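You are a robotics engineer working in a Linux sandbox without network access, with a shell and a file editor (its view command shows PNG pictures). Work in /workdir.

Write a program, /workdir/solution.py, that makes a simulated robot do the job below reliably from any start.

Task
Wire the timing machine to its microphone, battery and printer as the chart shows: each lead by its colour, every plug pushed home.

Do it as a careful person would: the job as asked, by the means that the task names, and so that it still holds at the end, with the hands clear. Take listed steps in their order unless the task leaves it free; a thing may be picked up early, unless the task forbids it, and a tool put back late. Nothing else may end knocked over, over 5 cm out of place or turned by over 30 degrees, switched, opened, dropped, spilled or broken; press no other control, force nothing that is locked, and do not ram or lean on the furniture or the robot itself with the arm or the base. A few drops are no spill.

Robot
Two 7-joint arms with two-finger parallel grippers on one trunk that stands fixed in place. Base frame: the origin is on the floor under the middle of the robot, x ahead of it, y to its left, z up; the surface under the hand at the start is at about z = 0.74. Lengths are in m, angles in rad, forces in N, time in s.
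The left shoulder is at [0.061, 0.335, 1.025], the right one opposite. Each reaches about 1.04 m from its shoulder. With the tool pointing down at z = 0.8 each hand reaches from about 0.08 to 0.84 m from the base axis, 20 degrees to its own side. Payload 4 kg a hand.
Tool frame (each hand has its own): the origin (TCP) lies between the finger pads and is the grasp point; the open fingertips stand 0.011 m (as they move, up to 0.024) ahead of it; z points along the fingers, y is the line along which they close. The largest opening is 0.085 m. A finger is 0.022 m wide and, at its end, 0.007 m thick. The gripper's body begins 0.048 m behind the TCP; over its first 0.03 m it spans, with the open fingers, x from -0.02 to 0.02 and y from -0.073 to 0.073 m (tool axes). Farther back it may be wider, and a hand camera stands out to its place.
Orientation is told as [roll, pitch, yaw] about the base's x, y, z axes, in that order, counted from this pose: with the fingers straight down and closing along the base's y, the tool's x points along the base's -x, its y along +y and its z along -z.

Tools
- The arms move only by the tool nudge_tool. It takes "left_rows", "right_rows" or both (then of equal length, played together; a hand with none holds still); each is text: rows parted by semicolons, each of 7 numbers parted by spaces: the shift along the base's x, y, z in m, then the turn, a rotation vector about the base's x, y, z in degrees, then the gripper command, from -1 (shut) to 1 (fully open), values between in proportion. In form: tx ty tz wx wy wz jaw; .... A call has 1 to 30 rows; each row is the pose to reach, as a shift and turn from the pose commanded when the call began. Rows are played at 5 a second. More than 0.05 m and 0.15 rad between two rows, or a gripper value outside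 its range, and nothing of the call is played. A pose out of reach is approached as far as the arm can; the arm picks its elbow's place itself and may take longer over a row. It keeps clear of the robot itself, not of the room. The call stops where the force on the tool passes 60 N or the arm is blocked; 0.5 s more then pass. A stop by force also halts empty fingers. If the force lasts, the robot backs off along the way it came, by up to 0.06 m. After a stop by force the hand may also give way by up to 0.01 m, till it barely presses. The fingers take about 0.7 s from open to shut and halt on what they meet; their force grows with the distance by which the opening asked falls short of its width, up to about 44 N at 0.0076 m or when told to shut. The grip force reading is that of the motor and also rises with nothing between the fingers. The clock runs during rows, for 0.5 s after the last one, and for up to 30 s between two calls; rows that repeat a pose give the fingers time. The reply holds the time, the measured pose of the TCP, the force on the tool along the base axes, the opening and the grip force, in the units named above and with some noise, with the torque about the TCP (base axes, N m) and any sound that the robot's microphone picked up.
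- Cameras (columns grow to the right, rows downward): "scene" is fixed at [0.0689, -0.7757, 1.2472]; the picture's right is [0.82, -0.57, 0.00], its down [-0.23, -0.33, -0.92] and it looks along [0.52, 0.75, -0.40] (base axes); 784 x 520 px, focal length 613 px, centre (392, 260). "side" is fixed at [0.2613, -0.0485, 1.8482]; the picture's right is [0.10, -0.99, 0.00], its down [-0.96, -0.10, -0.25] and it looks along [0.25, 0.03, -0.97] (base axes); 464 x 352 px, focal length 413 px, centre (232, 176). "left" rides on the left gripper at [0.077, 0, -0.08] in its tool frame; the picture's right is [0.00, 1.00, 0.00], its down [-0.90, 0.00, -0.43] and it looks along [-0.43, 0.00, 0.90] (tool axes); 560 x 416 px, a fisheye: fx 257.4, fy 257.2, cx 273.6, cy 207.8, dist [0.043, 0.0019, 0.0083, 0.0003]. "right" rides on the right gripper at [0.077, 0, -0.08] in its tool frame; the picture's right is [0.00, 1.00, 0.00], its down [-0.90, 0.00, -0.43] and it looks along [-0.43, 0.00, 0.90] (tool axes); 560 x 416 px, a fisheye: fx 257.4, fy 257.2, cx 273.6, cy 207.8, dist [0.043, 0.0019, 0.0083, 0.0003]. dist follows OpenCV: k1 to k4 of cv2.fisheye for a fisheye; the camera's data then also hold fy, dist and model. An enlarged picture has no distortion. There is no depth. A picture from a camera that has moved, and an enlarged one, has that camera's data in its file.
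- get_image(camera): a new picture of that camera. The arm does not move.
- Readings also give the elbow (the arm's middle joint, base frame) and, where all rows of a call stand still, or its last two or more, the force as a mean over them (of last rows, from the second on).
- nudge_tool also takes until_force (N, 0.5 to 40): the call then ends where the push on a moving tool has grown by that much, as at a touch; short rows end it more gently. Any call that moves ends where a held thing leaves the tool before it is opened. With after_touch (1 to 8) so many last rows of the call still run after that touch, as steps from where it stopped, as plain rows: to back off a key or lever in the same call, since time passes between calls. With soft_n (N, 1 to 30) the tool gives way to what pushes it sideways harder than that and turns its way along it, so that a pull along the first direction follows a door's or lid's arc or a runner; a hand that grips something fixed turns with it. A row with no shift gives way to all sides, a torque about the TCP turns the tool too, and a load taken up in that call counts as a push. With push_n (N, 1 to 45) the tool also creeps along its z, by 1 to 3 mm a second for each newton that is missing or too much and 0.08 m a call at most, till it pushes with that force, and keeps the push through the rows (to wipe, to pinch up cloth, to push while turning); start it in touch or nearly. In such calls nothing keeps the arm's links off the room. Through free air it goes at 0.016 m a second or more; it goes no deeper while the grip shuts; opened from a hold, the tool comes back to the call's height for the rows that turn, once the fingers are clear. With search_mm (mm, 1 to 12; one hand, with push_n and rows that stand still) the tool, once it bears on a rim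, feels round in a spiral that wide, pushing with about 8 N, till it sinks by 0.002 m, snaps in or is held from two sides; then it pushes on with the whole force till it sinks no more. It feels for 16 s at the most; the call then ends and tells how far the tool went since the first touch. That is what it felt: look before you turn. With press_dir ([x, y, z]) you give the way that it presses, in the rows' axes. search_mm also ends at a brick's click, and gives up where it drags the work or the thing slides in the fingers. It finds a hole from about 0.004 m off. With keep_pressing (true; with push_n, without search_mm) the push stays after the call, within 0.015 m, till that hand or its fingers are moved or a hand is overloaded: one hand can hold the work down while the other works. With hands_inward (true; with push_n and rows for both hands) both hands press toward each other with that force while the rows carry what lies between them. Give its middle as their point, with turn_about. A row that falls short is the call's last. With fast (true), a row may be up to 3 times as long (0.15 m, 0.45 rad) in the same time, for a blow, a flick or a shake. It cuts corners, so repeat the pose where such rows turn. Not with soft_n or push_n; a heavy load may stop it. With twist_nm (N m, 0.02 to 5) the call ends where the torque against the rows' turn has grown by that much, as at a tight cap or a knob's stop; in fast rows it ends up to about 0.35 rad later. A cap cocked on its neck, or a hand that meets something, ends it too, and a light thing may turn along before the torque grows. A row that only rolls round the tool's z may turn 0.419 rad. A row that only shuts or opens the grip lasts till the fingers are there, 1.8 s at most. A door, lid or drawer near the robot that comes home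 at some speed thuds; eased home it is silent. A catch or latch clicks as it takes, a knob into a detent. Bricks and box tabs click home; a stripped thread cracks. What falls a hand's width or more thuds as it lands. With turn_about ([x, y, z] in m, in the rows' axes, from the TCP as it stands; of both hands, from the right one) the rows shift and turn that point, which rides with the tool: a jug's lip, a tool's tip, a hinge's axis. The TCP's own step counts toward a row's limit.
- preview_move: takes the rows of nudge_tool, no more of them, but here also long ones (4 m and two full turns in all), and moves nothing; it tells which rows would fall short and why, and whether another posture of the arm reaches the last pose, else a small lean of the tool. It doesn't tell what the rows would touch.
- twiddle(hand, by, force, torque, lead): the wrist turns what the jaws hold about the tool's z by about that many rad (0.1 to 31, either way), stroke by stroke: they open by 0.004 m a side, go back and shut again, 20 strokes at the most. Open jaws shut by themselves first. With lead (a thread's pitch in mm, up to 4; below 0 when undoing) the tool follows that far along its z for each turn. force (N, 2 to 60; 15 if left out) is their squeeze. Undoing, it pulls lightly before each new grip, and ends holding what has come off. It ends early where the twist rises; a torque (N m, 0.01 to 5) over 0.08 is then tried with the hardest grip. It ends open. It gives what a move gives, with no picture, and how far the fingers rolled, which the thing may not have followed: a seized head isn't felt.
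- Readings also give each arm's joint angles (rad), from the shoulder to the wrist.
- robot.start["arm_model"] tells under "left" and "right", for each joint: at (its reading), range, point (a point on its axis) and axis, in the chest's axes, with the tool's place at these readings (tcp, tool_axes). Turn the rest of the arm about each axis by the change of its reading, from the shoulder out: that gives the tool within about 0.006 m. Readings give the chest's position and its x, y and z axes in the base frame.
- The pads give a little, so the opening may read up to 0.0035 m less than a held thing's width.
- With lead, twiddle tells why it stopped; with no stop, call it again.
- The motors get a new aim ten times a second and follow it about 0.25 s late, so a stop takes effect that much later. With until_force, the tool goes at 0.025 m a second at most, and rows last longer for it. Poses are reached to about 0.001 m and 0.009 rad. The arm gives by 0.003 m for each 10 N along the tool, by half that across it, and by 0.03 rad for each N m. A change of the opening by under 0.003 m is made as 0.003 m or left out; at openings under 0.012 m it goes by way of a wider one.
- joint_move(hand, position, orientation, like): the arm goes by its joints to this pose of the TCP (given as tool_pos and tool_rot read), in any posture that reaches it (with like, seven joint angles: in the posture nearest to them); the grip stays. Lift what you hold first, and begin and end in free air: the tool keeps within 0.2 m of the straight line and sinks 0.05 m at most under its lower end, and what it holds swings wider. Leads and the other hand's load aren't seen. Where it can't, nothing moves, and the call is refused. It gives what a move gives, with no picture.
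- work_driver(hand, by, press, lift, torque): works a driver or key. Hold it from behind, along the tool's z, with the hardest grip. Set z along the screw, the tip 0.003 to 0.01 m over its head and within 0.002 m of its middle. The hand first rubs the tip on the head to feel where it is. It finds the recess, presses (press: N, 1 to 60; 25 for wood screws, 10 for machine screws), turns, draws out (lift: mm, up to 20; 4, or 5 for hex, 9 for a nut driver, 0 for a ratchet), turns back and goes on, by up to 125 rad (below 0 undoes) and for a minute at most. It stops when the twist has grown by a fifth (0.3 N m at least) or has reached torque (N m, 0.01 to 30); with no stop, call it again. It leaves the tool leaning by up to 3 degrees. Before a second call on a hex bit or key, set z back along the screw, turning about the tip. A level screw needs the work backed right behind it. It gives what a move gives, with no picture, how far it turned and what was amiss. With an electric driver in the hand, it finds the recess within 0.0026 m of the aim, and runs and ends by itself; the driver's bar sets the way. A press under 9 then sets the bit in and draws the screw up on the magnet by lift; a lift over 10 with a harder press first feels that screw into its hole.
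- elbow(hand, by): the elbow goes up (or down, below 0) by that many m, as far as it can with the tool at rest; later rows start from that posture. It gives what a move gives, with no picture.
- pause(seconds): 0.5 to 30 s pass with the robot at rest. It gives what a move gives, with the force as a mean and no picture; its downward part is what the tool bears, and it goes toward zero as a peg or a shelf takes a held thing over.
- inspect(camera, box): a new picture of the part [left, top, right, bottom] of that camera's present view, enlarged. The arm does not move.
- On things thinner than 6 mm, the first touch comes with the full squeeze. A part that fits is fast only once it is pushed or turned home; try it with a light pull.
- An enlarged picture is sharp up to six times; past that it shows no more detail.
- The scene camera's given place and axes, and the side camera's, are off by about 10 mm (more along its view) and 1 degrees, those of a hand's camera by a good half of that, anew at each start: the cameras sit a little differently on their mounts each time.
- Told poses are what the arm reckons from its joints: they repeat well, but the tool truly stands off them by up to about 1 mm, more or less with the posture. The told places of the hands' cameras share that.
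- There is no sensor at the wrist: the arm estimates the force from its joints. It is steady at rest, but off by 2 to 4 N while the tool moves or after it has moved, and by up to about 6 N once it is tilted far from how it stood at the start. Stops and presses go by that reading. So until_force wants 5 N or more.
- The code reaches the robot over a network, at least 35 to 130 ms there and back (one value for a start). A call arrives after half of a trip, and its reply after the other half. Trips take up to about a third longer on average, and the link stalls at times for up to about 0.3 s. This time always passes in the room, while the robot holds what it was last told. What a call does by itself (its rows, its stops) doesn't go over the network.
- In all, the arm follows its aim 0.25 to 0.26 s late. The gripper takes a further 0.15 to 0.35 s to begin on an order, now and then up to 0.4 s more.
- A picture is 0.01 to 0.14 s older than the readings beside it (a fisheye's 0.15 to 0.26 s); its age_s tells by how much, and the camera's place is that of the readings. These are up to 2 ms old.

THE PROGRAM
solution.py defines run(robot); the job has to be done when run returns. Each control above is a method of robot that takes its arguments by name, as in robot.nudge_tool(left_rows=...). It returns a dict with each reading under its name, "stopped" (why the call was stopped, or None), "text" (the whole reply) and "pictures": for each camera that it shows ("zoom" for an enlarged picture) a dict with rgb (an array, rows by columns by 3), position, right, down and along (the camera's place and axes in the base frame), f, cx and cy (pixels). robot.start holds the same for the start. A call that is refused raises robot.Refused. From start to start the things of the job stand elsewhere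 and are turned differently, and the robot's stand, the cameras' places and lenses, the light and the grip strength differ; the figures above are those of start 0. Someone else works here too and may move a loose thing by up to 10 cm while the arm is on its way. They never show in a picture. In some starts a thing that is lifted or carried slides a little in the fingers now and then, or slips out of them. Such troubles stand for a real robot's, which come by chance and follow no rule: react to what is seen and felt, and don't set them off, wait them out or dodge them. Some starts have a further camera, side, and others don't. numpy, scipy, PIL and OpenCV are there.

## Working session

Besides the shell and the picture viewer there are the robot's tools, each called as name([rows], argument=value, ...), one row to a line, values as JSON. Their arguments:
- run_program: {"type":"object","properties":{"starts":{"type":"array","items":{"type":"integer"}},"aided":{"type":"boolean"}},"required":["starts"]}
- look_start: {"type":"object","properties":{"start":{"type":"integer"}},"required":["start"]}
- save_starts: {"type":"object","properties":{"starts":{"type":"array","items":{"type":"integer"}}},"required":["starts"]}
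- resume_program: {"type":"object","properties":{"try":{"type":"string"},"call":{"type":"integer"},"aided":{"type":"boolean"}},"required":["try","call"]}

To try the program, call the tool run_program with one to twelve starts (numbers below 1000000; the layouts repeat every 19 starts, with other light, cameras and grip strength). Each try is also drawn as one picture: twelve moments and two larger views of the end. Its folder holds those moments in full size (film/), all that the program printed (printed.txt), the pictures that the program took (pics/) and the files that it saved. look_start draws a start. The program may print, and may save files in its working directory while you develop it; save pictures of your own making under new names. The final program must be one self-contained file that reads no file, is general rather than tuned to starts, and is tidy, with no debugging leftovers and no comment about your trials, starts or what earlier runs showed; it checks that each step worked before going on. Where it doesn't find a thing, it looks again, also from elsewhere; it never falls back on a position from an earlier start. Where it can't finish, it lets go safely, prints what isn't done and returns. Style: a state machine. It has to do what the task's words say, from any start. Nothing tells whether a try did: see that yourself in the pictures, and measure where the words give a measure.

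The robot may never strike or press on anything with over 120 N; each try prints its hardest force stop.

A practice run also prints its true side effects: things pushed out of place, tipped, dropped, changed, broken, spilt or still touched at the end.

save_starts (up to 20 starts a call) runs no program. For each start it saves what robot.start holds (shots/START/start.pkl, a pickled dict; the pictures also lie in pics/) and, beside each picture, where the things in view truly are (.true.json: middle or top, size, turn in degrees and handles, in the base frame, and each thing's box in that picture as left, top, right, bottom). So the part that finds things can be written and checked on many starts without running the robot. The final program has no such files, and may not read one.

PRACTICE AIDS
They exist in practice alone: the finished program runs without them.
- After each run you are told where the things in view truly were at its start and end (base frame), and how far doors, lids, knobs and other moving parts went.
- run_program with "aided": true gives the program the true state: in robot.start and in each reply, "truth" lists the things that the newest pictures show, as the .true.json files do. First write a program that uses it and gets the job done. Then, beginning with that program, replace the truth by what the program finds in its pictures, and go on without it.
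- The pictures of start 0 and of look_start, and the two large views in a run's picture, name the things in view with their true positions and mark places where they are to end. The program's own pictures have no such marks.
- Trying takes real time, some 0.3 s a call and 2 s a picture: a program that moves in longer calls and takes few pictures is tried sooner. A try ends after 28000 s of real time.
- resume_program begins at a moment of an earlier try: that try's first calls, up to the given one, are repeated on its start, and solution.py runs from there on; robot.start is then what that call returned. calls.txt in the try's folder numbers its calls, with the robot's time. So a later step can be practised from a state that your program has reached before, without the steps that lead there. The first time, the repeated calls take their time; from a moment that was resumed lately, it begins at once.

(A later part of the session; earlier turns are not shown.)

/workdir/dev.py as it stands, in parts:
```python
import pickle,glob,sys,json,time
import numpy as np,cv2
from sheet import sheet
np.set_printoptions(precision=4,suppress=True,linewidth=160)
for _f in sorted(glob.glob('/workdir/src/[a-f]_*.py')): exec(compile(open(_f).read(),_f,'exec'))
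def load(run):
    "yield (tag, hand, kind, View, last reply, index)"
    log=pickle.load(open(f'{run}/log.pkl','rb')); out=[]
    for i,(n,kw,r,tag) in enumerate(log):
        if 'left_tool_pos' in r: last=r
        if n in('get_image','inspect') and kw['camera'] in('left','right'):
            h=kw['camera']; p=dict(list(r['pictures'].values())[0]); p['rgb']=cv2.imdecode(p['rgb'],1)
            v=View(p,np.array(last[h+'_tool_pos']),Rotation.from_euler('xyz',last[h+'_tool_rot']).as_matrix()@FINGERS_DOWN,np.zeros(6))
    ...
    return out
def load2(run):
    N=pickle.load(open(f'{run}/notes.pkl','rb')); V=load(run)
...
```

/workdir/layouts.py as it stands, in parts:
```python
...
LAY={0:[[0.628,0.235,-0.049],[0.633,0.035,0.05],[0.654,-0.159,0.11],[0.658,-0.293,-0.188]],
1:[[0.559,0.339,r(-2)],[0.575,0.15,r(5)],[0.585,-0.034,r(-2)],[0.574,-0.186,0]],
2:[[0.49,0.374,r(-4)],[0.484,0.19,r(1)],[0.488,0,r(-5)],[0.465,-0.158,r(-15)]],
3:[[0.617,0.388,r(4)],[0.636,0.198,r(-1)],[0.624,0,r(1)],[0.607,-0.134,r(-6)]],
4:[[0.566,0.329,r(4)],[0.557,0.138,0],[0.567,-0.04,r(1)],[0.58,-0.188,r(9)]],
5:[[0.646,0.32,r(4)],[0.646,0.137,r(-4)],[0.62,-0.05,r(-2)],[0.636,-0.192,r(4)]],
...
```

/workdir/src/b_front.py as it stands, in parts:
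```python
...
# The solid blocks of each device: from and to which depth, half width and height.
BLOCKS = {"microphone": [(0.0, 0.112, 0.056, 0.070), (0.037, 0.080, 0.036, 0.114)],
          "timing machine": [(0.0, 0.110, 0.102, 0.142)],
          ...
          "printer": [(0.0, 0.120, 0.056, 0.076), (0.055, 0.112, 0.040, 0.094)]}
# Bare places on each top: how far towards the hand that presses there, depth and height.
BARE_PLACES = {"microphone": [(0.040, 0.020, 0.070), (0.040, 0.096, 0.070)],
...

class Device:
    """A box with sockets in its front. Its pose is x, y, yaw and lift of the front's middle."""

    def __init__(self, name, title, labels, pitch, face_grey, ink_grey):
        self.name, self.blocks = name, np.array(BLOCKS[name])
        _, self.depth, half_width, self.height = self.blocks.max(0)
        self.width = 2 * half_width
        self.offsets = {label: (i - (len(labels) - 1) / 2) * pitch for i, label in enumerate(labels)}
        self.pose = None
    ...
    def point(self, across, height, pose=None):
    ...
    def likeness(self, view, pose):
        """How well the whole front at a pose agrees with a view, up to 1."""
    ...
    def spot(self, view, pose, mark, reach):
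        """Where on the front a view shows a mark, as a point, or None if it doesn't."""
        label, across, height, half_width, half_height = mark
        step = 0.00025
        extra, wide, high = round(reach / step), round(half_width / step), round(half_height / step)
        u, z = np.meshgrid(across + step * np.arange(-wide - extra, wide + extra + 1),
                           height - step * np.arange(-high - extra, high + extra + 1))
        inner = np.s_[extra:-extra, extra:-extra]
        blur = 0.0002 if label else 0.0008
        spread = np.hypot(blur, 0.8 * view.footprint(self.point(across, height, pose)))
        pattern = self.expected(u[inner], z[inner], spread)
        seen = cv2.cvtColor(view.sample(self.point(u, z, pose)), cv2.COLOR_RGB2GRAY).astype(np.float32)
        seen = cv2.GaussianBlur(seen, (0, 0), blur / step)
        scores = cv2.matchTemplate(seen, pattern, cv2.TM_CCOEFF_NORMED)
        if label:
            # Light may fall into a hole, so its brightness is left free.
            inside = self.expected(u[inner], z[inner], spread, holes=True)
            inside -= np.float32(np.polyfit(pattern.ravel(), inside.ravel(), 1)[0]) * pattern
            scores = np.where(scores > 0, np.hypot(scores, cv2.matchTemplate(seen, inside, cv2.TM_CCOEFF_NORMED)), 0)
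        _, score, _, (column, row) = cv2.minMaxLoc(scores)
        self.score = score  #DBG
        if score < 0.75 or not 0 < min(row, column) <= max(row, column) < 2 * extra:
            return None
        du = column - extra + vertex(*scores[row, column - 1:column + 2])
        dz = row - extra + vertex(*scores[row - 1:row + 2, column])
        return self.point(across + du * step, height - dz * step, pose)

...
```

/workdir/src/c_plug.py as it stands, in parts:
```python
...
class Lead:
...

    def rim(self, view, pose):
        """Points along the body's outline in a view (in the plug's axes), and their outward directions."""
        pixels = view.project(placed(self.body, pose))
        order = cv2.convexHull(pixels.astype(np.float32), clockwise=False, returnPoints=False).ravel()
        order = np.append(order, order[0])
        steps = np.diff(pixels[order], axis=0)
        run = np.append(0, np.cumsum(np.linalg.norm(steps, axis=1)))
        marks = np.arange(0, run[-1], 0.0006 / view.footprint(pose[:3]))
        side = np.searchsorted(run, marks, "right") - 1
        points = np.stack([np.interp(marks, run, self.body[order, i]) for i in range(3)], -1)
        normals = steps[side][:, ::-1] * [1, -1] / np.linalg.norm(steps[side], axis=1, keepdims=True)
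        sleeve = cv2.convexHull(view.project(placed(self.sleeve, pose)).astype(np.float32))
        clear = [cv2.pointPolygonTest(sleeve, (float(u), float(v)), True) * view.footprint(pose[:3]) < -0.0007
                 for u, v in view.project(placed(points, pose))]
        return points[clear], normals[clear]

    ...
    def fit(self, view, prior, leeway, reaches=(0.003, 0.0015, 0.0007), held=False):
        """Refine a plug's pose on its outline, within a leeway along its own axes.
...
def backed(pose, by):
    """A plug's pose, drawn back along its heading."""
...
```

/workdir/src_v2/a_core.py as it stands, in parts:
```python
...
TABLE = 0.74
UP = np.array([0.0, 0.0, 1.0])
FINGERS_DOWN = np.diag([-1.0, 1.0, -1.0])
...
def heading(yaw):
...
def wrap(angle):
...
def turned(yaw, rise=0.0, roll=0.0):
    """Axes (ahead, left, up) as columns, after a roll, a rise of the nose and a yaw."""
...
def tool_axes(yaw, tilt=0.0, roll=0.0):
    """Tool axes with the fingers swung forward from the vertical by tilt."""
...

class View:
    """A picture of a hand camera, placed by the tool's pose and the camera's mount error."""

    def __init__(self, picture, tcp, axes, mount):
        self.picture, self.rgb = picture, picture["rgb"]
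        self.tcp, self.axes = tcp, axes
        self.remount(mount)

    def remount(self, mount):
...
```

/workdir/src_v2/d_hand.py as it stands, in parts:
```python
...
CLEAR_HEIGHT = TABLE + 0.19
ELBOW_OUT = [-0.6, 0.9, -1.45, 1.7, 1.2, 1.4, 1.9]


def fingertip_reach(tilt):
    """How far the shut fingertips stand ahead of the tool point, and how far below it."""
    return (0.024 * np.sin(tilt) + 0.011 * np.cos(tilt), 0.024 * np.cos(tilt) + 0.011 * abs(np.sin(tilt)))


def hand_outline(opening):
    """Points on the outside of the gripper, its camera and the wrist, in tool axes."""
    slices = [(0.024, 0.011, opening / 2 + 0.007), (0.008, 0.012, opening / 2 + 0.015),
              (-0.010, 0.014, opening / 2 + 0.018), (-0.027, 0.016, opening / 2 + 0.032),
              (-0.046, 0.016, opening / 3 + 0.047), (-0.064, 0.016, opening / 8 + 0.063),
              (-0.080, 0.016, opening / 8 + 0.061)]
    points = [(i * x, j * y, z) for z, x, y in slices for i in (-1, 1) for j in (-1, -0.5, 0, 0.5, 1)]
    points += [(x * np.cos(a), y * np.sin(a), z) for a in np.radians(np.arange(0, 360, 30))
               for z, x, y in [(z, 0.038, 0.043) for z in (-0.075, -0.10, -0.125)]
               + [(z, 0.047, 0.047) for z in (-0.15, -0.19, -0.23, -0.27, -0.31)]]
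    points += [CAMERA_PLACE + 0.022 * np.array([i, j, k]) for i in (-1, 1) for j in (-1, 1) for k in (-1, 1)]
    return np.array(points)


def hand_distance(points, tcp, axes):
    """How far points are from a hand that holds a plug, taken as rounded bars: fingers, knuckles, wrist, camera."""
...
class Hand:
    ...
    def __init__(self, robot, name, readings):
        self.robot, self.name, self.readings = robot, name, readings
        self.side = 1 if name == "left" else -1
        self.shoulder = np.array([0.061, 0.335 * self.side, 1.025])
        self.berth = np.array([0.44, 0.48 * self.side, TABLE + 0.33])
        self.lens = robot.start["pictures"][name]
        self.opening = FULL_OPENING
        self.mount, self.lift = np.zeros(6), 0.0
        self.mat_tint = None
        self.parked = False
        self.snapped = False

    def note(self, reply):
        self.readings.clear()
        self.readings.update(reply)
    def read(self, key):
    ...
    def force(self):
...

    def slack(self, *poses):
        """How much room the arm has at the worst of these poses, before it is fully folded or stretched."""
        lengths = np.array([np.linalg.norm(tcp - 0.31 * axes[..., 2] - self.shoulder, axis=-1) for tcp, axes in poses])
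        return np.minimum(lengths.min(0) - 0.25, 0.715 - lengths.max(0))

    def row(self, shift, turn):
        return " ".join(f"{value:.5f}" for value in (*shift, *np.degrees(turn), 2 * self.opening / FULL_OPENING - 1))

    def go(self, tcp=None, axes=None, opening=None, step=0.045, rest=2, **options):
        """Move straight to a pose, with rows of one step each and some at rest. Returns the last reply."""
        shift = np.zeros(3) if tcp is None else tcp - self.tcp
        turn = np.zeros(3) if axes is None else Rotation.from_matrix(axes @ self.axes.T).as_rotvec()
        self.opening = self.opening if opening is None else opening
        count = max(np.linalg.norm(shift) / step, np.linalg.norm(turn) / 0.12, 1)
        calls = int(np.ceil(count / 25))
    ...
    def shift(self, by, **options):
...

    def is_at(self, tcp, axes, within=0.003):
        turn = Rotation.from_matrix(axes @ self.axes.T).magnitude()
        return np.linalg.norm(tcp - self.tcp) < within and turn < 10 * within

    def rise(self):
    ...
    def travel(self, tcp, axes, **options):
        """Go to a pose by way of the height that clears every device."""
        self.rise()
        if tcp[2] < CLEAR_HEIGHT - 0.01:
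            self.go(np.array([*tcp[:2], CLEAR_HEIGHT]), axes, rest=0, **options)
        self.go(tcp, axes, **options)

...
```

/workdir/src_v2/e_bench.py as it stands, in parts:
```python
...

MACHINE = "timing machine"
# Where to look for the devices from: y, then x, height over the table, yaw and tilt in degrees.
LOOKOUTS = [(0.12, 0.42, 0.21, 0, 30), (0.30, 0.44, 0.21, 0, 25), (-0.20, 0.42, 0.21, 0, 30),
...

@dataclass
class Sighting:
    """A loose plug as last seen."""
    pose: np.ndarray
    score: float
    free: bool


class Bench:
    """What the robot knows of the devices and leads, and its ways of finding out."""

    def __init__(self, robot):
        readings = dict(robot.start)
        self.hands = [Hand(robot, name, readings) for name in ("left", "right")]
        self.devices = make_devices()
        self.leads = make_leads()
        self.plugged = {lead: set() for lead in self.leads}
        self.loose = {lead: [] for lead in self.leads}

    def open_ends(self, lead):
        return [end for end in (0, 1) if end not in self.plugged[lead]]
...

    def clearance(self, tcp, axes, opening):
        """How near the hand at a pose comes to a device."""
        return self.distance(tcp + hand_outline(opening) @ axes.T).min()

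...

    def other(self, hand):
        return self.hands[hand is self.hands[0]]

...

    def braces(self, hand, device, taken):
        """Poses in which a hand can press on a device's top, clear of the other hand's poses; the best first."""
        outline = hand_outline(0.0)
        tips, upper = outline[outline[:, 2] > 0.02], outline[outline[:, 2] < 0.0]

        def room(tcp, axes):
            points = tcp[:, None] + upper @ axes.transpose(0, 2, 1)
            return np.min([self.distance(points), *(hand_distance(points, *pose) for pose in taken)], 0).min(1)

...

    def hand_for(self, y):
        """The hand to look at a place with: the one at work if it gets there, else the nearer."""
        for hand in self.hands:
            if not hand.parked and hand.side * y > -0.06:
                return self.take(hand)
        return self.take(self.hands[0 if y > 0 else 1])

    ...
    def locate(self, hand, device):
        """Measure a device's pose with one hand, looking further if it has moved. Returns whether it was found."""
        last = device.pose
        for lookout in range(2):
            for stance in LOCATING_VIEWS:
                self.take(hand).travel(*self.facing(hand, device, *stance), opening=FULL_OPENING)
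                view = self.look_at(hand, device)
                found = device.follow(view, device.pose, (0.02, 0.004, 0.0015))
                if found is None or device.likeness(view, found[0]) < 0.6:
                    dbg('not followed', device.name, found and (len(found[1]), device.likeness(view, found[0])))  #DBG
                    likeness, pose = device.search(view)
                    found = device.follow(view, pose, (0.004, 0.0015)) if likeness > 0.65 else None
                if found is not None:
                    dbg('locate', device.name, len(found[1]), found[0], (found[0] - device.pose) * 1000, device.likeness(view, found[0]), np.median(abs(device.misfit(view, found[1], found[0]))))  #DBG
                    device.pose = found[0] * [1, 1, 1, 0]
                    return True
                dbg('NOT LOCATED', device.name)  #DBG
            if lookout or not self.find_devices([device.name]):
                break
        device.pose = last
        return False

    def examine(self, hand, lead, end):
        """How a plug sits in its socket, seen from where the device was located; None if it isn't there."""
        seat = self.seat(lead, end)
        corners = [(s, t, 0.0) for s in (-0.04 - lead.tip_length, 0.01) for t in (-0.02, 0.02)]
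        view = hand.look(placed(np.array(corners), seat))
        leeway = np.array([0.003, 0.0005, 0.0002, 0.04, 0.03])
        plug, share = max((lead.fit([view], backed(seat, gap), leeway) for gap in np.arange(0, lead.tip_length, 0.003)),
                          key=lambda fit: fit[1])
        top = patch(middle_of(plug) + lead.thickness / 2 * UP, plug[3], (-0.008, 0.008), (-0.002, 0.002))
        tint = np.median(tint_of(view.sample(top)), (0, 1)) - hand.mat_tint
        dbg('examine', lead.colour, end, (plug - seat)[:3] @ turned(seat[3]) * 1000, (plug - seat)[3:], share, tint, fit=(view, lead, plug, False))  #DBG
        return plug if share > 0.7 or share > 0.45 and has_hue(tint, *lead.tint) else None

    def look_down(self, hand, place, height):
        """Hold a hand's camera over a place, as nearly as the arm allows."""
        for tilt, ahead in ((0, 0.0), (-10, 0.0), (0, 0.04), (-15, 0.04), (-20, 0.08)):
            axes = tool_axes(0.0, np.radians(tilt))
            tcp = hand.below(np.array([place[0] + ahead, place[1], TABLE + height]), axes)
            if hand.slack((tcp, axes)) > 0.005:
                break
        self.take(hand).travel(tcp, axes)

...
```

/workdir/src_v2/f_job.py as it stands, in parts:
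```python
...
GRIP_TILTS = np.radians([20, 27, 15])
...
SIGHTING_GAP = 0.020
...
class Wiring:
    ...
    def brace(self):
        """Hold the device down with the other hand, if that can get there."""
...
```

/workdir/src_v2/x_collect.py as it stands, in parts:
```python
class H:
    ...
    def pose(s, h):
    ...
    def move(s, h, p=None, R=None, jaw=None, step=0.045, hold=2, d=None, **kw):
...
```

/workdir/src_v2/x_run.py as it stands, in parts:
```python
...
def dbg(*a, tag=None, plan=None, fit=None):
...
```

```bash
cd /workdir; python - <<'E'
def sub(p,pairs):
    s=open(p).read()
    for a,b in pairs:
        if isinstance(a,tuple):
            i=s.index(a[0]); j=s.index(a[1],i); s=s[:i]+b+s[j:]
        else:
            assert s.count(a)==1,(p,a,s.count(a)); s=s.replace(a,b)
    open(p,'w').write(s)
open('/workdir/ed.py','w').write('''def sub(p,pairs):
    p='/workdir/src/'+p; s=open(p).read()
    for a,b in pairs:
        if isinstance(a,tuple):
            assert s.count(a[0])==1,(p,a,s.count(a[0])); i=s.index(a[0]); j=s.index(a[1],i+1) if a[1] else len(s); s=s[:i]+b+s[j:]
        else:
            assert s.count(a)==1,(p,a,s.count(a)); s=s.replace(a,b)
    open(p,'w').write(s)
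''')
sub('src/b_front.py',[
('(0.037, 0.080, 0.036, 0.114)','(0.034, 0.078, 0.036, 0.106), (0.038, 0.074, 0.028, 0.114)'),
(('# Bare places on each top','class Device'),'''# Bare strips of each top that can be pressed on: from and to where across, depth and height.
BARE_STRIPS = {"microphone": [(-0.042, 0.042, 0.018, 0.070), (-0.042, 0.042, 0.096, 0.070),
                              (-0.024, -0.024, 0.057, 0.114), (0.024, 0.024, 0.057, 0.114)],
               "timing machine": [(-0.080, 0.080, 0.045, 0.142), (-0.080, 0.080, 0.075, 0.142)],
               "battery": [(-0.036, 0.036, 0.045, 0.070), (-0.036, 0.036, 0.085, 0.070)],
               "printer": [(-0.024, 0.024, 0.078, 0.094)]}


'''),
("if score < 0.75 or","if score < 0.72 or"),
])
sub('src/a_core.py',[
('''class View:''','''def fingertip_reach(tilt):
    """How far the shut fingertips stand ahead of the tool point, and how far below it."""
    return (0.024 * np.sin(tilt) + 0.011 * np.cos(tilt), 0.024 * np.cos(tilt) + 0.011 * abs(np.sin(tilt)))


def raised(pose, by):
    return pose[0] + by * UP, pose[1]


class View:''')])
sub('src/c_plug.py',[
('''    def rim(self, view, pose):''','''    def grip(self, plug, tilt, roll=0.0, above=0.0):
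        """The tool pose that holds a plug by its body, with the fingertips short of its shoulder and underside."""
        ahead, below = fingertip_reach(tilt)
        frame = turned(plug[3], plug[4], roll)
        tcp = plug[:3] + frame @ [-ahead - 0.0035, 0.0, below + 0.0012 - self.thickness / 2 + above]
        tcp[2] += max(TABLE + self.thickness / 2 - plug[2], 0.0) if plug.any() else 0.0
        return tcp, frame @ tool_axes(0.0, tilt)

    def rim(self, view, pose):''')])
sub('src/d_hand.py',[
(('def fingertip_reach','def hand_outline'),''),
('ELBOW_OUT = [','UPPER_ARM, FOREARM, WRIST_TO_TOOL = 0.42, 0.314, 0.31\nGIVE = 0.00035\nELBOW_OUT = ['),
('''        self.snapped = False

''','''        self.snapped = False
        self.strain = np.zeros(3)

'''),
(('    def slack(self','    def row('),'''    def slack(self, *poses):
        """How much room the arm has at the worst of these poses, before it is fully folded, stretched or twisted."""
        tcp, axes = (np.array(part) for part in zip(*poses))
        span = tcp - WRIST_TO_TOOL * axes[..., 2] - self.shoulder
        length = np.linalg.norm(span, axis=-1, keepdims=True)
        along = span / length
        left = np.cross(UP, along) / np.linalg.norm(along[..., :2], axis=-1, keepdims=True)
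        elbow = 0.766 * self.side * left + 0.643 * np.cross(along, left)
        bend = np.arccos(np.clip((length ** 2 + FOREARM ** 2 - UPPER_ARM ** 2) / (2 * length * FOREARM), -1, 1))
        forearm = np.cos(bend) * along - np.sin(bend) * elbow
        twist = np.arctan2(-self.side * (forearm * axes[..., 1]).sum(-1), (forearm * axes[..., 0]).sum(-1))
        return np.min([length[..., 0] - 0.25, 0.715 - length[..., 0], 0.1 * (2.1 - abs(wrap(twist - 1.0)))], (0, 1))

'''),
('''    def is_at(self''','''    def feel(self, tcp, axes=None, step=0.012, limit=7):
        """Move to a pose unless something keeps holding the hand back. Returns whether it got there."""
        for attempt in range(4):
            start = self.tcp
            if not self.go(tcp, axes, step=step, until_force=limit)["stopped"]:
                return True
            dbg('FELT', self.name, self.tcp, tcp, self.force)  #DBG
            if attempt and np.linalg.norm(self.tcp - start) < 0.02:
                break
        return False

    def bear(self, load, unloaded):
        """Lean on what the hand touches until it exerts a force. Returns whether it does, without slipping."""
        start = self.tcp
        for _ in range(7):
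            missing = load + self.force - unloaded
            dbg('  bear', self.name, unloaded - self.force, self.strain * 1000, (self.tcp - start) * 1000)  #DBG
            if np.linalg.norm(self.tcp - start) > 0.009:
                return False
            if np.linalg.norm(missing) < 4:
                break
            step = GIVE * missing * min(1.0, 20 / np.linalg.norm(missing))
            self.strain += step
            if self.shift(step, step=0.004, rest=3)["stopped"]:
                return False
        return np.linalg.norm(load + self.force - unloaded) < 12

    def relax(self):
        """Stop leaning."""
        if self.strain.any():
            self.shift(-self.strain, step=0.005, rest=0)
            self.strain = np.zeros(3)

    def is_at(self'''),
('''            return
        self.rise()
        self.go(self.berth''','''            return
        self.relax()
        self.rise()
        self.go(self.berth'''),
])
sub('src/e_bench.py',[
('MACHINE = "timing machine"\n','MICROPHONE, MACHINE = "microphone", "timing machine"\nGRIP_TILTS = np.radians([20, 27, 34, 15])\nSIGHTING_GAP = 0.020\n'),
('''class Bench:''','''@dataclass
class Stance:
    """A way of holding a plug at its socket, with the poses in which the other hand can hold the device."""
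    cost: float
    hand: Hand
    tilt: float
    roll: float
    braces: list


class Bench:'''),
('''        self.loose = {lead: [] for lead in self.leads}
''','''        self.loose = {lead: [] for lead in self.leads}
        self.known_stances = {}
'''),
(('    def clearance(self','    def other('),'''    def clearance(self, pose, opening, but=None):
        """How near the hand at a pose comes to a device."""
        return self.distance(pose[0] + hand_outline(opening) @ pose[1].T, but).min()

    def distance(self, points, but=None):
        return np.min([device.distance(points) for device in self.devices.values() if device is not but], 0)

'''),
(('    def braces(self','    def hand_for('),'''    def approach(self, lead, end, tilt, roll):
        """The tool poses of bringing a plug down before its socket and pushing it home."""
        seat = self.seat(lead, end)
        before = backed(seat, lead.tip_length + SIGHTING_GAP)
        return [raised(lead.grip(before, tilt, roll), 0.03), lead.grip(before, tilt, roll),
                lead.grip(backed(seat, 0.015), tilt, roll), lead.grip(seat, tilt, roll)]

    def postures(self, lead, end):
        """How the hands can hold a plug at its socket: (cost, hand, tilt, roll, room from the other devices)."""
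        device, postures = self.devices[lead.sockets[end][0]], []
        for tilt in GRIP_TILTS:
            for roll in np.radians([0, 14, -14, 26, -26] if lead.round else [0]):
                poses = self.approach(lead, end, tilt, roll)
                room = min(self.clearance(pose, lead.opening, device) for pose in poses)
                for hand in self.hands if room > 0.003 else ():
                    slack = hand.slack(*poses)
                    cost = 3 * abs(tilt - GRIP_TILTS[0]) + 3 * abs(roll) - 200 * min(room, 0.012) - 20 * min(slack, 0.04)
                    postures += [(cost, hand, tilt, roll, room)] * bool(slack > 0)
        return sorted(postures, key=lambda posture: posture[0])

    def stances(self, lead, end):
        """The ways of working at a socket, the best first; only those with the device held, if there are any."""
        poses = np.array([device.pose for device in self.devices.values()])
        known = self.known_stances.get((lead, end))
        if known is None or np.any(abs(known[0] - poses) > [0.004, 0.004, 0.05, 1.0]):
            stances = {}
            for cost, hand, tilt, roll, _ in self.postures(lead, end):
                if not getattr(stances.get((hand, tilt)), "braces", None):
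                    effort, braces = self.braces(self.other(hand), lead, end, self.approach(lead, end, tilt, roll)[1:])
                    if braces or (hand, tilt) not in stances:
                        stances[hand, tilt] = Stance(cost + effort, hand, tilt, roll, braces)
            usable = [stance for stance in stances.values() if stance.braces] or stances.values()
            known = self.known_stances[lead, end] = poses, sorted(usable, key=lambda stance: stance.cost)
        return known[1]

    def braces(self, hand, lead, end, taken):
        """Where a hand can press on a device's top, behind a socket and clear of the other hand's poses.

        Returns the cost of the best way, and a list of (across, depth and height of the place, tool axes).
        """
        name, label = lead.sockets[end]
        device, outline = self.devices[name], hand_outline(0.0)
        upper, line = outline[outline[:, 2] < 0.0], device.offsets[label]

        def room(tcp, axes):
            points = tcp[:, None] + upper @ axes.transpose(0, 2, 1)
            behind = device.depth + 0.05 - (points - device.point(0.0, 0.0)) @ heading(device.pose[2])
            return np.min([self.distance(points), behind, *(hand_distance(points, *pose) for pose in taken)], 0).min(1)

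        angles = np.radians(np.reshape(np.meshgrid(np.arange(-20, 80, 14), np.arange(8, 61, 8.5),
                                                   np.arange(0, 360, 45)), (3, -1)).T)
        straight = np.arctan2(*(device.point(0.0, 0.0) - hand.shoulder)[1::-1])
        leaning = (Rotation.from_euler("ZYZ", angles * [-hand.side, -1, 1] + [straight, 0, 0]).as_matrix()
                   @ FINGERS_DOWN)
        turn = Rotation.from_matrix(leaning @ FINGERS_DOWN.T).magnitude()
        options = []
        for place in {(np.clip(line - hand.side * aside, low, high), depth, height)
                      for low, high, depth, height in BARE_STRIPS[name] for aside in (0.0, 0.03)}:
            tcp = touching(device, place, leaning)
            slack = hand.slack((tcp, leaning))
            near = np.flatnonzero(slack > 0)
            gap = room(tcp[near], leaning[near])
            costs = (1.2 * angles[near, 1] + 0.3 * turn[near] + 20 * abs(place[0] - line) + 0.5 * (place[2] == 0.114)
                     - 80 * np.minimum(gap, 0.028) - 12 * np.minimum(slack[near], 0.05))
            options += [(cost, place, leaning[i]) for cost, i in zip(costs[gap > 0.010], near[gap > 0.010])]
        shares, braces = np.linspace(0, 1, 12)[:, None], []
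        for cost, place, axes in sorted(options, key=lambda option: option[0])[:100]:
            tcp = touching(device, place, axes)
            back = Rotation.from_matrix(FINGERS_DOWN @ axes.T).as_rotvec()
            path = np.vstack([above(tcp) + shares * (goal - above(tcp)) for goal in (hand.berth, tcp)])
            turns = Rotation.from_rotvec(np.vstack([shares * back, 0 * shares * back])).as_matrix() @ axes
            if len(braces) < 12 and room(path, turns).min() > 0.010:
                braces.append((cost, place, axes))
        return braces[0][0] if braces else 0.0, [brace[1:] for brace in braces]

    def is_roomy(self, device, room):
        """Whether a hand gets to each open socket of a device with that much room to spare."""
        return all(any(posture[-1] >= room for posture in self.postures(lead, end))
                   for lead in self.leads for end in self.open_ends(lead) if lead.sockets[end][0] == device.name)

    def roomy_pose(self, device, home):
        """The nearest pose of a device, not far from its home, that leaves the hands room; None if there is none."""
        def centre(pose):
            return pose[:2] + device.depth / 2 * heading(pose[2])[:2]

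        start = device.pose
        moves = np.reshape(np.meshgrid(np.arange(-0.04, 0.011, 0.005), np.arange(0.0, 0.041, 0.005),
                                       np.radians(np.arange(-24, 1, 4))), (3, -1)).T
        goals = [np.array([*(centre(home) + move[:2] - device.depth / 2 * heading(home[2] + move[2])[:2]),
                           home[2] + move[2], 0.0]) for move in moves if np.hypot(*move[:2]) < 0.041]
        goals.sort(key=lambda goal: np.linalg.norm(centre(goal) - centre(start)) + 0.06 * abs(goal[2] - start[2]))
        try:
            for room in (0.012, 0.006):
                for device.pose in goals:
                    corners = device.corners()
                    sides = np.linspace(corners[:4], corners[4:], 2)[:, ::2].reshape(-1, 2, 3)
                    edge = np.vstack([np.linspace(*side, 12) for side in sides])
                    if self.distance(edge, device).min() > 0.008 and self.is_roomy(device, room):
                        return device.pose
        finally:
            device.pose = start
        return None

'''),
(('        leeway = np.array([0.003, 0.0005','    def look_down('),'''        leeway = np.array([0.003, 0.0005, 0.0002, 0.04, 0.03])
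        plug, share = max((lead.fit(view, backed(seat, gap), leeway) for gap in np.arange(0, lead.tip_length, 0.003)),
                          key=lambda fit: fit[1])
        dbg('examine', lead.colour, end, (plug - seat)[:3] @ turned(seat[3]) * 1000, (plug - seat)[3:], share, fit=(view, lead, plug, False))  #DBG
        return plug if share > 0.6 else None

'''),
('''class Bench:''','''def touching(device, place, axes):
    """The tool position at which the lowest part of the shut fingertips rests on a place of a device's top."""
    across, depth, height = place
    corners = np.array([(x, y, 0.024) for x in (-0.011, 0.011) for y in (-0.007, 0.007)]) @ np.swapaxes(axes, -1, -2)
    lowest = corners[..., 2].min(-1, keepdims=True)
    weights = np.exp((lowest - corners[..., 2]) / 0.002)[..., None]
    tip = np.concatenate([((weights * corners).sum(-2) / weights.sum(-2))[..., :2], lowest], -1)
    return device.point(across, height) + depth * heading(device.pose[2]) - tip


def above(tcp):
    return np.array([*tcp[:2], max(tcp[2] + 0.035, CLEAR_HEIGHT)])


class Bench:'''),
("if found is None or device.likeness(view, found[0]) < 0.6:","if found is None or device.likeness(view, found[0]) < 0.6 - 0.05 * len(device.taken):"),
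])
E
cat > t32.py <<'E'
import dev
from dev import *
from layouts import LAY
dev.dbg=lambda *a,**k:None
class R: start=pickle.load(open('shots/0/start.pkl','rb'))
def plate_grip(hand,device,pose,tilt):
    axes=tool_axes(pose[2],tilt); return device.point(0.0,0.102,pose)+0.056*heading(pose[2])-0.007*axes[:,2],axes
for s in map(int,sys.argv[1:]):
    b=Bench(R); t=time.time()
    for d,p in zip(b.devices.values(),LAY[s]): d.pose=np.append(p,0)
    m=b.devices['microphone']; out=[]
    if not b.is_roomy(m,0.006):
        g=b.roomy_pose(m,m.pose); c=lambda p:p[:2]+0.056*heading(p[2])[:2]
        out.append('MOVE %s %.0f'%(((c(g)-c(m.pose))*1000).round(),np.degrees(g[2]-m.pose[2])) if g is not None else 'NOMOVE')
        out.append(' '.join('%.0f/%.0f'%(b.clearance(plate_grip(0,m,m.pose,t),0.082,m)*1000,b.hands[0].slack(plate_grip(0,m,m.pose,t))*1000) for t in np.radians([0,12,24])))
        if g is not None: m.pose=g
    for l in b.leads:
        for e in(0,1):
            S=b.stances(l,e)
            if not S: out.append(l.colour[0]+'%d NONE'%e); continue
            x=S[0]; o='%s%d %s%d%+.0f'%(l.colour[0],e,x.hand.name[0].upper(),np.degrees(x.tilt)+.5,np.degrees(x.roll))
            if x.braces: pl,ax=x.braces[0]; o+=' %.0f%s %.0f°'%((pl[0]-b.devices[l.sockets[e][0]].offsets[l.sockets[e][1]])*1000,'J' if pl[2]==.114 else '',np.degrees(np.arccos(-ax[2,2])))
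            else: o+=' UNBRACED'
            out.append(o+('*' if len({y.hand for y in S})>1 else ''))
    print(s,'|'.join(out),'%.0fs'%(time.time()-t),flush=True)
E
(python t32.py 0 1 2 3 4 5 6 7 8 9 > v/o1.txt 2>&1 &  python t32.py 10 11 12 13 14 15 16 17 18 > v/o2.txt 2>&1; wait); cat v/o1.txt v/o2.txt
```

```text
0 y0 R27+14 2J 8°*|y1 R27+0 0 8°*|b0 R27+0 -2J 25°*|b1 R20+0 0 16°*|r0 R20+0 0 16°*|r1 L20+0 0 25°*|w0 L20+0 0 17°*|w1 R20+0 2 51°|g0 L20-14 0 8°*|g1 L27-26 -2 8°* 8s
1 y0 R20+26 2J 8°*|y1 R27+0 0 8°*|b0 L20+0 -2J 42°|b1 R27+0 0 8°*|r0 R20+0 0 8°*|r1 R20+0 0 8°*|w0 R20+0 0 8°*|w1 L20+0 2 8°*|g0 L20+0 0 8°*|g1 L27+0 -2 8°* 9s
2 y0 R20+26 2J 8°*|y1 R20+0 0 8°*|b0 L20+0 -2J 34°|b1 R20+0 0 8°*|r0 R20+0 0 8°*|r1 R20+0 0 8°*|w0 L20+0 0 8°*|w1 L20+0 2 8°*|g0 R20+0 0 8°*|g1 L20+0 -2 8°* 8s
3 y0 L27+0 50J 50°|y1 R27+14 0 8°*|b0 L20+0 UNBRACED|b1 R27+0 0 8°*|r0 R27+0 0 8°*|r1 R20+0 0 8°*|w0 R27+0 0 8°*|w1 L20+0 2 8°*|g0 L20+0 0 16°*|g1 L20+0 -2 8°* 7s
4 y0 R20+26 2J 8°*|y1 R27+0 -5 8°*|b0 L27+0 -2J 42°|b1 R20+0 0 8°*|r0 R20+0 0 16°*|r1 R20+0 0 8°*|w0 R20+0 0 8°*|w1 L27+0 2 8°*|g0 L20+0 0 8°*|g1 L27+0 -2 17°* 9s
5 y0 R27+26 2J 8°*|y1 R20+14 0 8°*|b0 L27+0 -2J 50°|b1 R27+0 0 8°*|r0 R27+0 0 17°*|r1 L20+0 0 16°*|w0 R27+0 0 17°*|w1 L27+0 2 8°*|g0 L20+0 0 16°*|g1 L20-14 -2 8°* 8s
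6 y0 R27+0 2J 8°*|y1 L20+0 0 17°*|b0 R27+0 -2J 8°*|b1 L20+0 0 8°*|r0 L20+0 0 8°*|r1 L20+0 0 8°*|w0 L20+0 0 8°*|w1 R20+0 2 42°|g0 L20+0 0 8°*|g1 L20-26 -2 8°* 9s
7 MOVE [0. 0.] -12|8/74 7/98 4/133|y0 R20+26 2J 8°*|y1 R27+0 0 8°*|b0 L20+0 -2J 42°|b1 R20+0 0 8°*|r0 R20+0 0 8°*|r1 R20+14 0 8°*|w0 R20+0 0 8°*|w1 L20+0 2 8°*|g0 R20+0 0 8°*|g1 L20+0 -2 8°* 9s
8 y0 R27+0 2J 8°*|y1 L20+0 0 8°*|b0 R27+0 -2J 8°*|b1 R20+0 0 8°*|r0 R20+0 0 8°*|r1 L20+0 0 16°*|w0 R20+0 0 8°*|w1 L27+0 2 8°*|g0 L20+0 0 16°*|g1 L27-14 -2 8°* 10s
9 MOVE [-10.  20.] -24|37/-49 20/1 16/48|y0 R27+26 2J 16°*|y1 R27+0 0 16°*|b0 L20+0 UNBRACED|b1 R20+0 0 25°*|r0 L20+0 0 25°*|r1 L27+0 0 25°*|w0 L20+0 0 25°*|w1 R20+0 UNBRACED|g0 L20-14 0 17°*|g1 L27-26 -2 8°* 19s
10 MOVE [0. 0.] -8|5/69 5/94 6/126|y0 R27+14 2J 8°*|y1 R20+0 0 8°*|b0 R27+0 -2J 16°*|b1 R20+0 0 8°*|r0 R20+0 0 8°*|r1 L20+0 0 25°*|w0 R20+0 0 16°*|w1 L27+0 2 8°*|g0 L27+0 0 8°*|g1 L20-14 -2 8°* 9s
11 MOVE [0. 0.] -16|19/66 17/89 13/122|y0 R20+26 2J 8°*|y1 R27+0 0 8°*|b0 L27+0 -2J 42°|b1 R27+0 0 8°*|r0 L20+0 0 16°*|r1 R20+14 0 8°*|w0 L20+0 0 8°*|w1 L20+0 2 8°*|g0 L20+0 0 8°*|g1 L27+0 -2 8°* 10s
12 MOVE [0. 0.] -8|7/54 8/76 8/107|y0 R20+26 2J 8°*|y1 R27+0 0 8°*|b0 L27+0 -2J 33°|b1 R27+0 0 8°*|r0 R20+0 0 8°*|r1 L20+0 0 16°*|w0 R20+0 0 8°*|w1 L20+0 2 8°*|g0 L20+0 0 8°*|g1 L27+0 -2 8°* 8s
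13 y0 R27+26 2J 8°*|y1 R27+0 0 8°*|b0 L20+0 UNBRACED|b1 R20+0 0 8°*|r0 R20+0 0 16°*|r1 L20+0 0 25°*|w0 R20+0 0 16°*|w1 L27+0 2 8°*|g0 L20+0 0 16°*|g1 L20-14 -2 8°* 8s
14 MOVE [-5.  5.] -24|29/66 25/121 19/152|y0 R27+26 2J 8°*|y1 R27+0 0 8°*|b0 L27+0 -2J 42°|b1 R20+0 0 17°*|r0 R20+0 0 16°*|r1 L20+0 0 25°*|w0 R20+0 0 16°*|w1 L27+0 2 8°*|g0 L27+0 0 8°*|g1 L27-14 -2 8°* 13s
15 y0 R20+26 2J 8°*|y1 R27+0 0 8°*|b0 L20+0 -2J 42°|b1 R27+0 0 8°*|r0 R20+0 0 8°*|r1 L20+0 0 17°*|w0 R20+0 0 8°*|w1 L20+0 2 8°*|g0 L20+0 0 8°*|g1 L20+0 -2 8°* 8s
16 MOVE [0. 0.] -8|28/38 25/88 21/120|y0 R27+26 2J 8°*|y1 R27+0 0 16°*|b0 L27+0 -50J 50°|b1 R20+0 0 25°*|r0 R27+0 0 16°*|r1 L27+14 0 25°*|w0 R27+0 0 16°*|w1 L27+0 2 17°*|g0 L27+0 0 17°*|g1 L27-14 -2 8°* 8s
17 MOVE [0. 0.] -16|10/69 9/93 7/127|y0 R20+26 2J 8°*|y1 R27+0 0 8°*|b0 L27+0 -2J 34°|b1 R20+0 0 8°*|r0 R20+0 0 8°*|r1 R20+0 0 8°*|w0 R20+0 0 8°*|w1 L20+0 2 8°*|g0 L20+0 0 8°*|g1 L27+0 -2 8°* 10s
18 MOVE [0. 0.] -20|12/62 11/86 8/119|y0 L27+0 50J 42°|y1 R27+0 0 8°*|b0 L20+0 -2J 50°|b1 R27+0 0 8°*|r0 R27+0 0 8°*|r1 L20+0 0 16°*|w0 R20+0 0 16°*|w1 L27+0 2 8°*|g0 L20+0 0 16°*|g1 L27+0 -2 8°* 10s
```

```bash
cd /workdir; cat > t33.py <<'E'
import dev
from dev import *
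from layouts import LAY
dev.dbg=lambda *a,**k:None
class R: start=pickle.load(open('shots/0/start.pkl','rb'))
for s,li,e in ((3,1,0),(13,1,0),(9,3,1),(16,1,0),(5,1,0)):
    b=Bench(R)
    for d,p in zip(b.devices.values(),LAY[s]): d.pose=np.append(p,0)
    lead=b.leads[li]; name,label=lead.sockets[e]; device=b.devices[name]; outline=hand_outline(0.0); upper=outline[outline[:,2]<0]
    for cost,h,tilt,roll,rm in b.postures(lead,e):
        hand=b.other(h); taken=b.approach(lead,e,tilt,roll)[1:]
        angles=np.radians(np.reshape(np.meshgrid(np.arange(-20,40,6),np.arange(30,71,4),np.arange(0,360,22.5)),(3,-1)).T)
        straight=np.arctan2(*(device.point(0.0,0.0)-hand.shoulder)[1::-1])
        A=Rotation.from_euler("ZYZ",angles*[-hand.side,-1,1]+[straight,0,0]).as_matrix()@FINGERS_DOWN
        res=[]
        for place in ([(.024,.057,.114),(-.024,.057,.114)] if name=='microphone' else [(-.024,.078,.094),(-.044,.025,.076)]):
            tcp=touching(device,place,A); sl=hand.slack((tcp,A)); n=np.flatnonzero(sl>0)
            if not len(n): res.append('-'); continue
            P=tcp[n][:,None]+upper@A[n].transpose(0,2,1); g1=b.distance(P).min(1); g2=np.min([hand_distance(P,*p) for p in taken],0).min(1)
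            i=np.minimum(g1,g2).argmax(); res.append('dev %.0f hand %.0f sl %.0f %s'%(g1[i]*1e3,g2[i]*1e3,sl[n][i]*1e3,np.degrees(angles[n][i]).round()))
        print(s,h.name,'%.0f'%np.degrees(tilt),'%.0f'%(rm*1e3),res)
E
python t33.py
```

```text
3 left 20 37 ['dev 9 hand 6 sl 8 [ 22.  54. 202.]', 'dev 1 hand 2 sl 4 [ 16.  58. 135.]']
3 left 15 33 ['dev 3 hand 3 sl 20 [ 22.  58. 202.]', 'dev 0 hand 4 sl 8 [ 22.  66. 112.]']
3 left 27 42 ['dev 13 hand 15 sl 9 [ 16.  50. 225.]', 'dev 14 hand 7 sl 2 [ 10.  54. 158.]']
13 left 20 25 ['dev 11 hand 11 sl 36 [ 22.  50. 202.]', 'dev 6 hand 9 sl 8 [ 10.  46. 135.]']
13 left 15 20 ['dev 11 hand 11 sl 6 [ 28.  46. 202.]', 'dev 1 hand 0 sl 15 [ 16.  50. 135.]']
13 left 27 32 ['dev 20 hand 21 sl 5 [ 22.  42. 202.]', 'dev 15 hand 19 sl 9 [ 10.  46. 158.]']
9 right 20 15 ['dev 10 hand 1 sl 4 [ 22.  66. 248.]', 'dev 0 hand -1 sl 7 [ 34.  62. 248.]']
9 right 15 16 ['dev 10 hand -2 sl 4 [ 22.  66. 248.]', 'dev 0 hand -5 sl 7 [ 34.  62. 248.]']
9 right 27 11 ['dev 11 hand 9 sl 2 [ 16.  58. 248.]', 'dev 0 hand 0 sl 12 [ 34.  66. 248.]']
5 left 20 21 ['dev 8 hand 15 sl 1 [ 34.  54. 180.]', 'dev 7 hand 2 sl 8 [ 16.  50. 135.]']
5 left 15 18 ['dev 8 hand 6 sl 1 [ 34.  54. 180.]', 'dev 0 hand 1 sl 9 [ 22.  54. 112.]']
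5 left 27 27 ['dev 13 hand 20 sl 9 [ 28.  50. 180.]', 'dev 13 hand 14 sl 0 [ 10.  46. 135.]']
```

```bash
cd /workdir; python - <<'E'
import dev
from dev import *
print(np.degrees(GRIP_TILTS))
E
grep -n "GRIP_TILTS =" src/*.py
```

```text
[20. 27. 15.]
src/e_bench.py:6:GRIP_TILTS = np.radians([20, 27, 34, 15])
src/f_job.py:5:GRIP_TILTS = np.radians([20, 27, 15])
```

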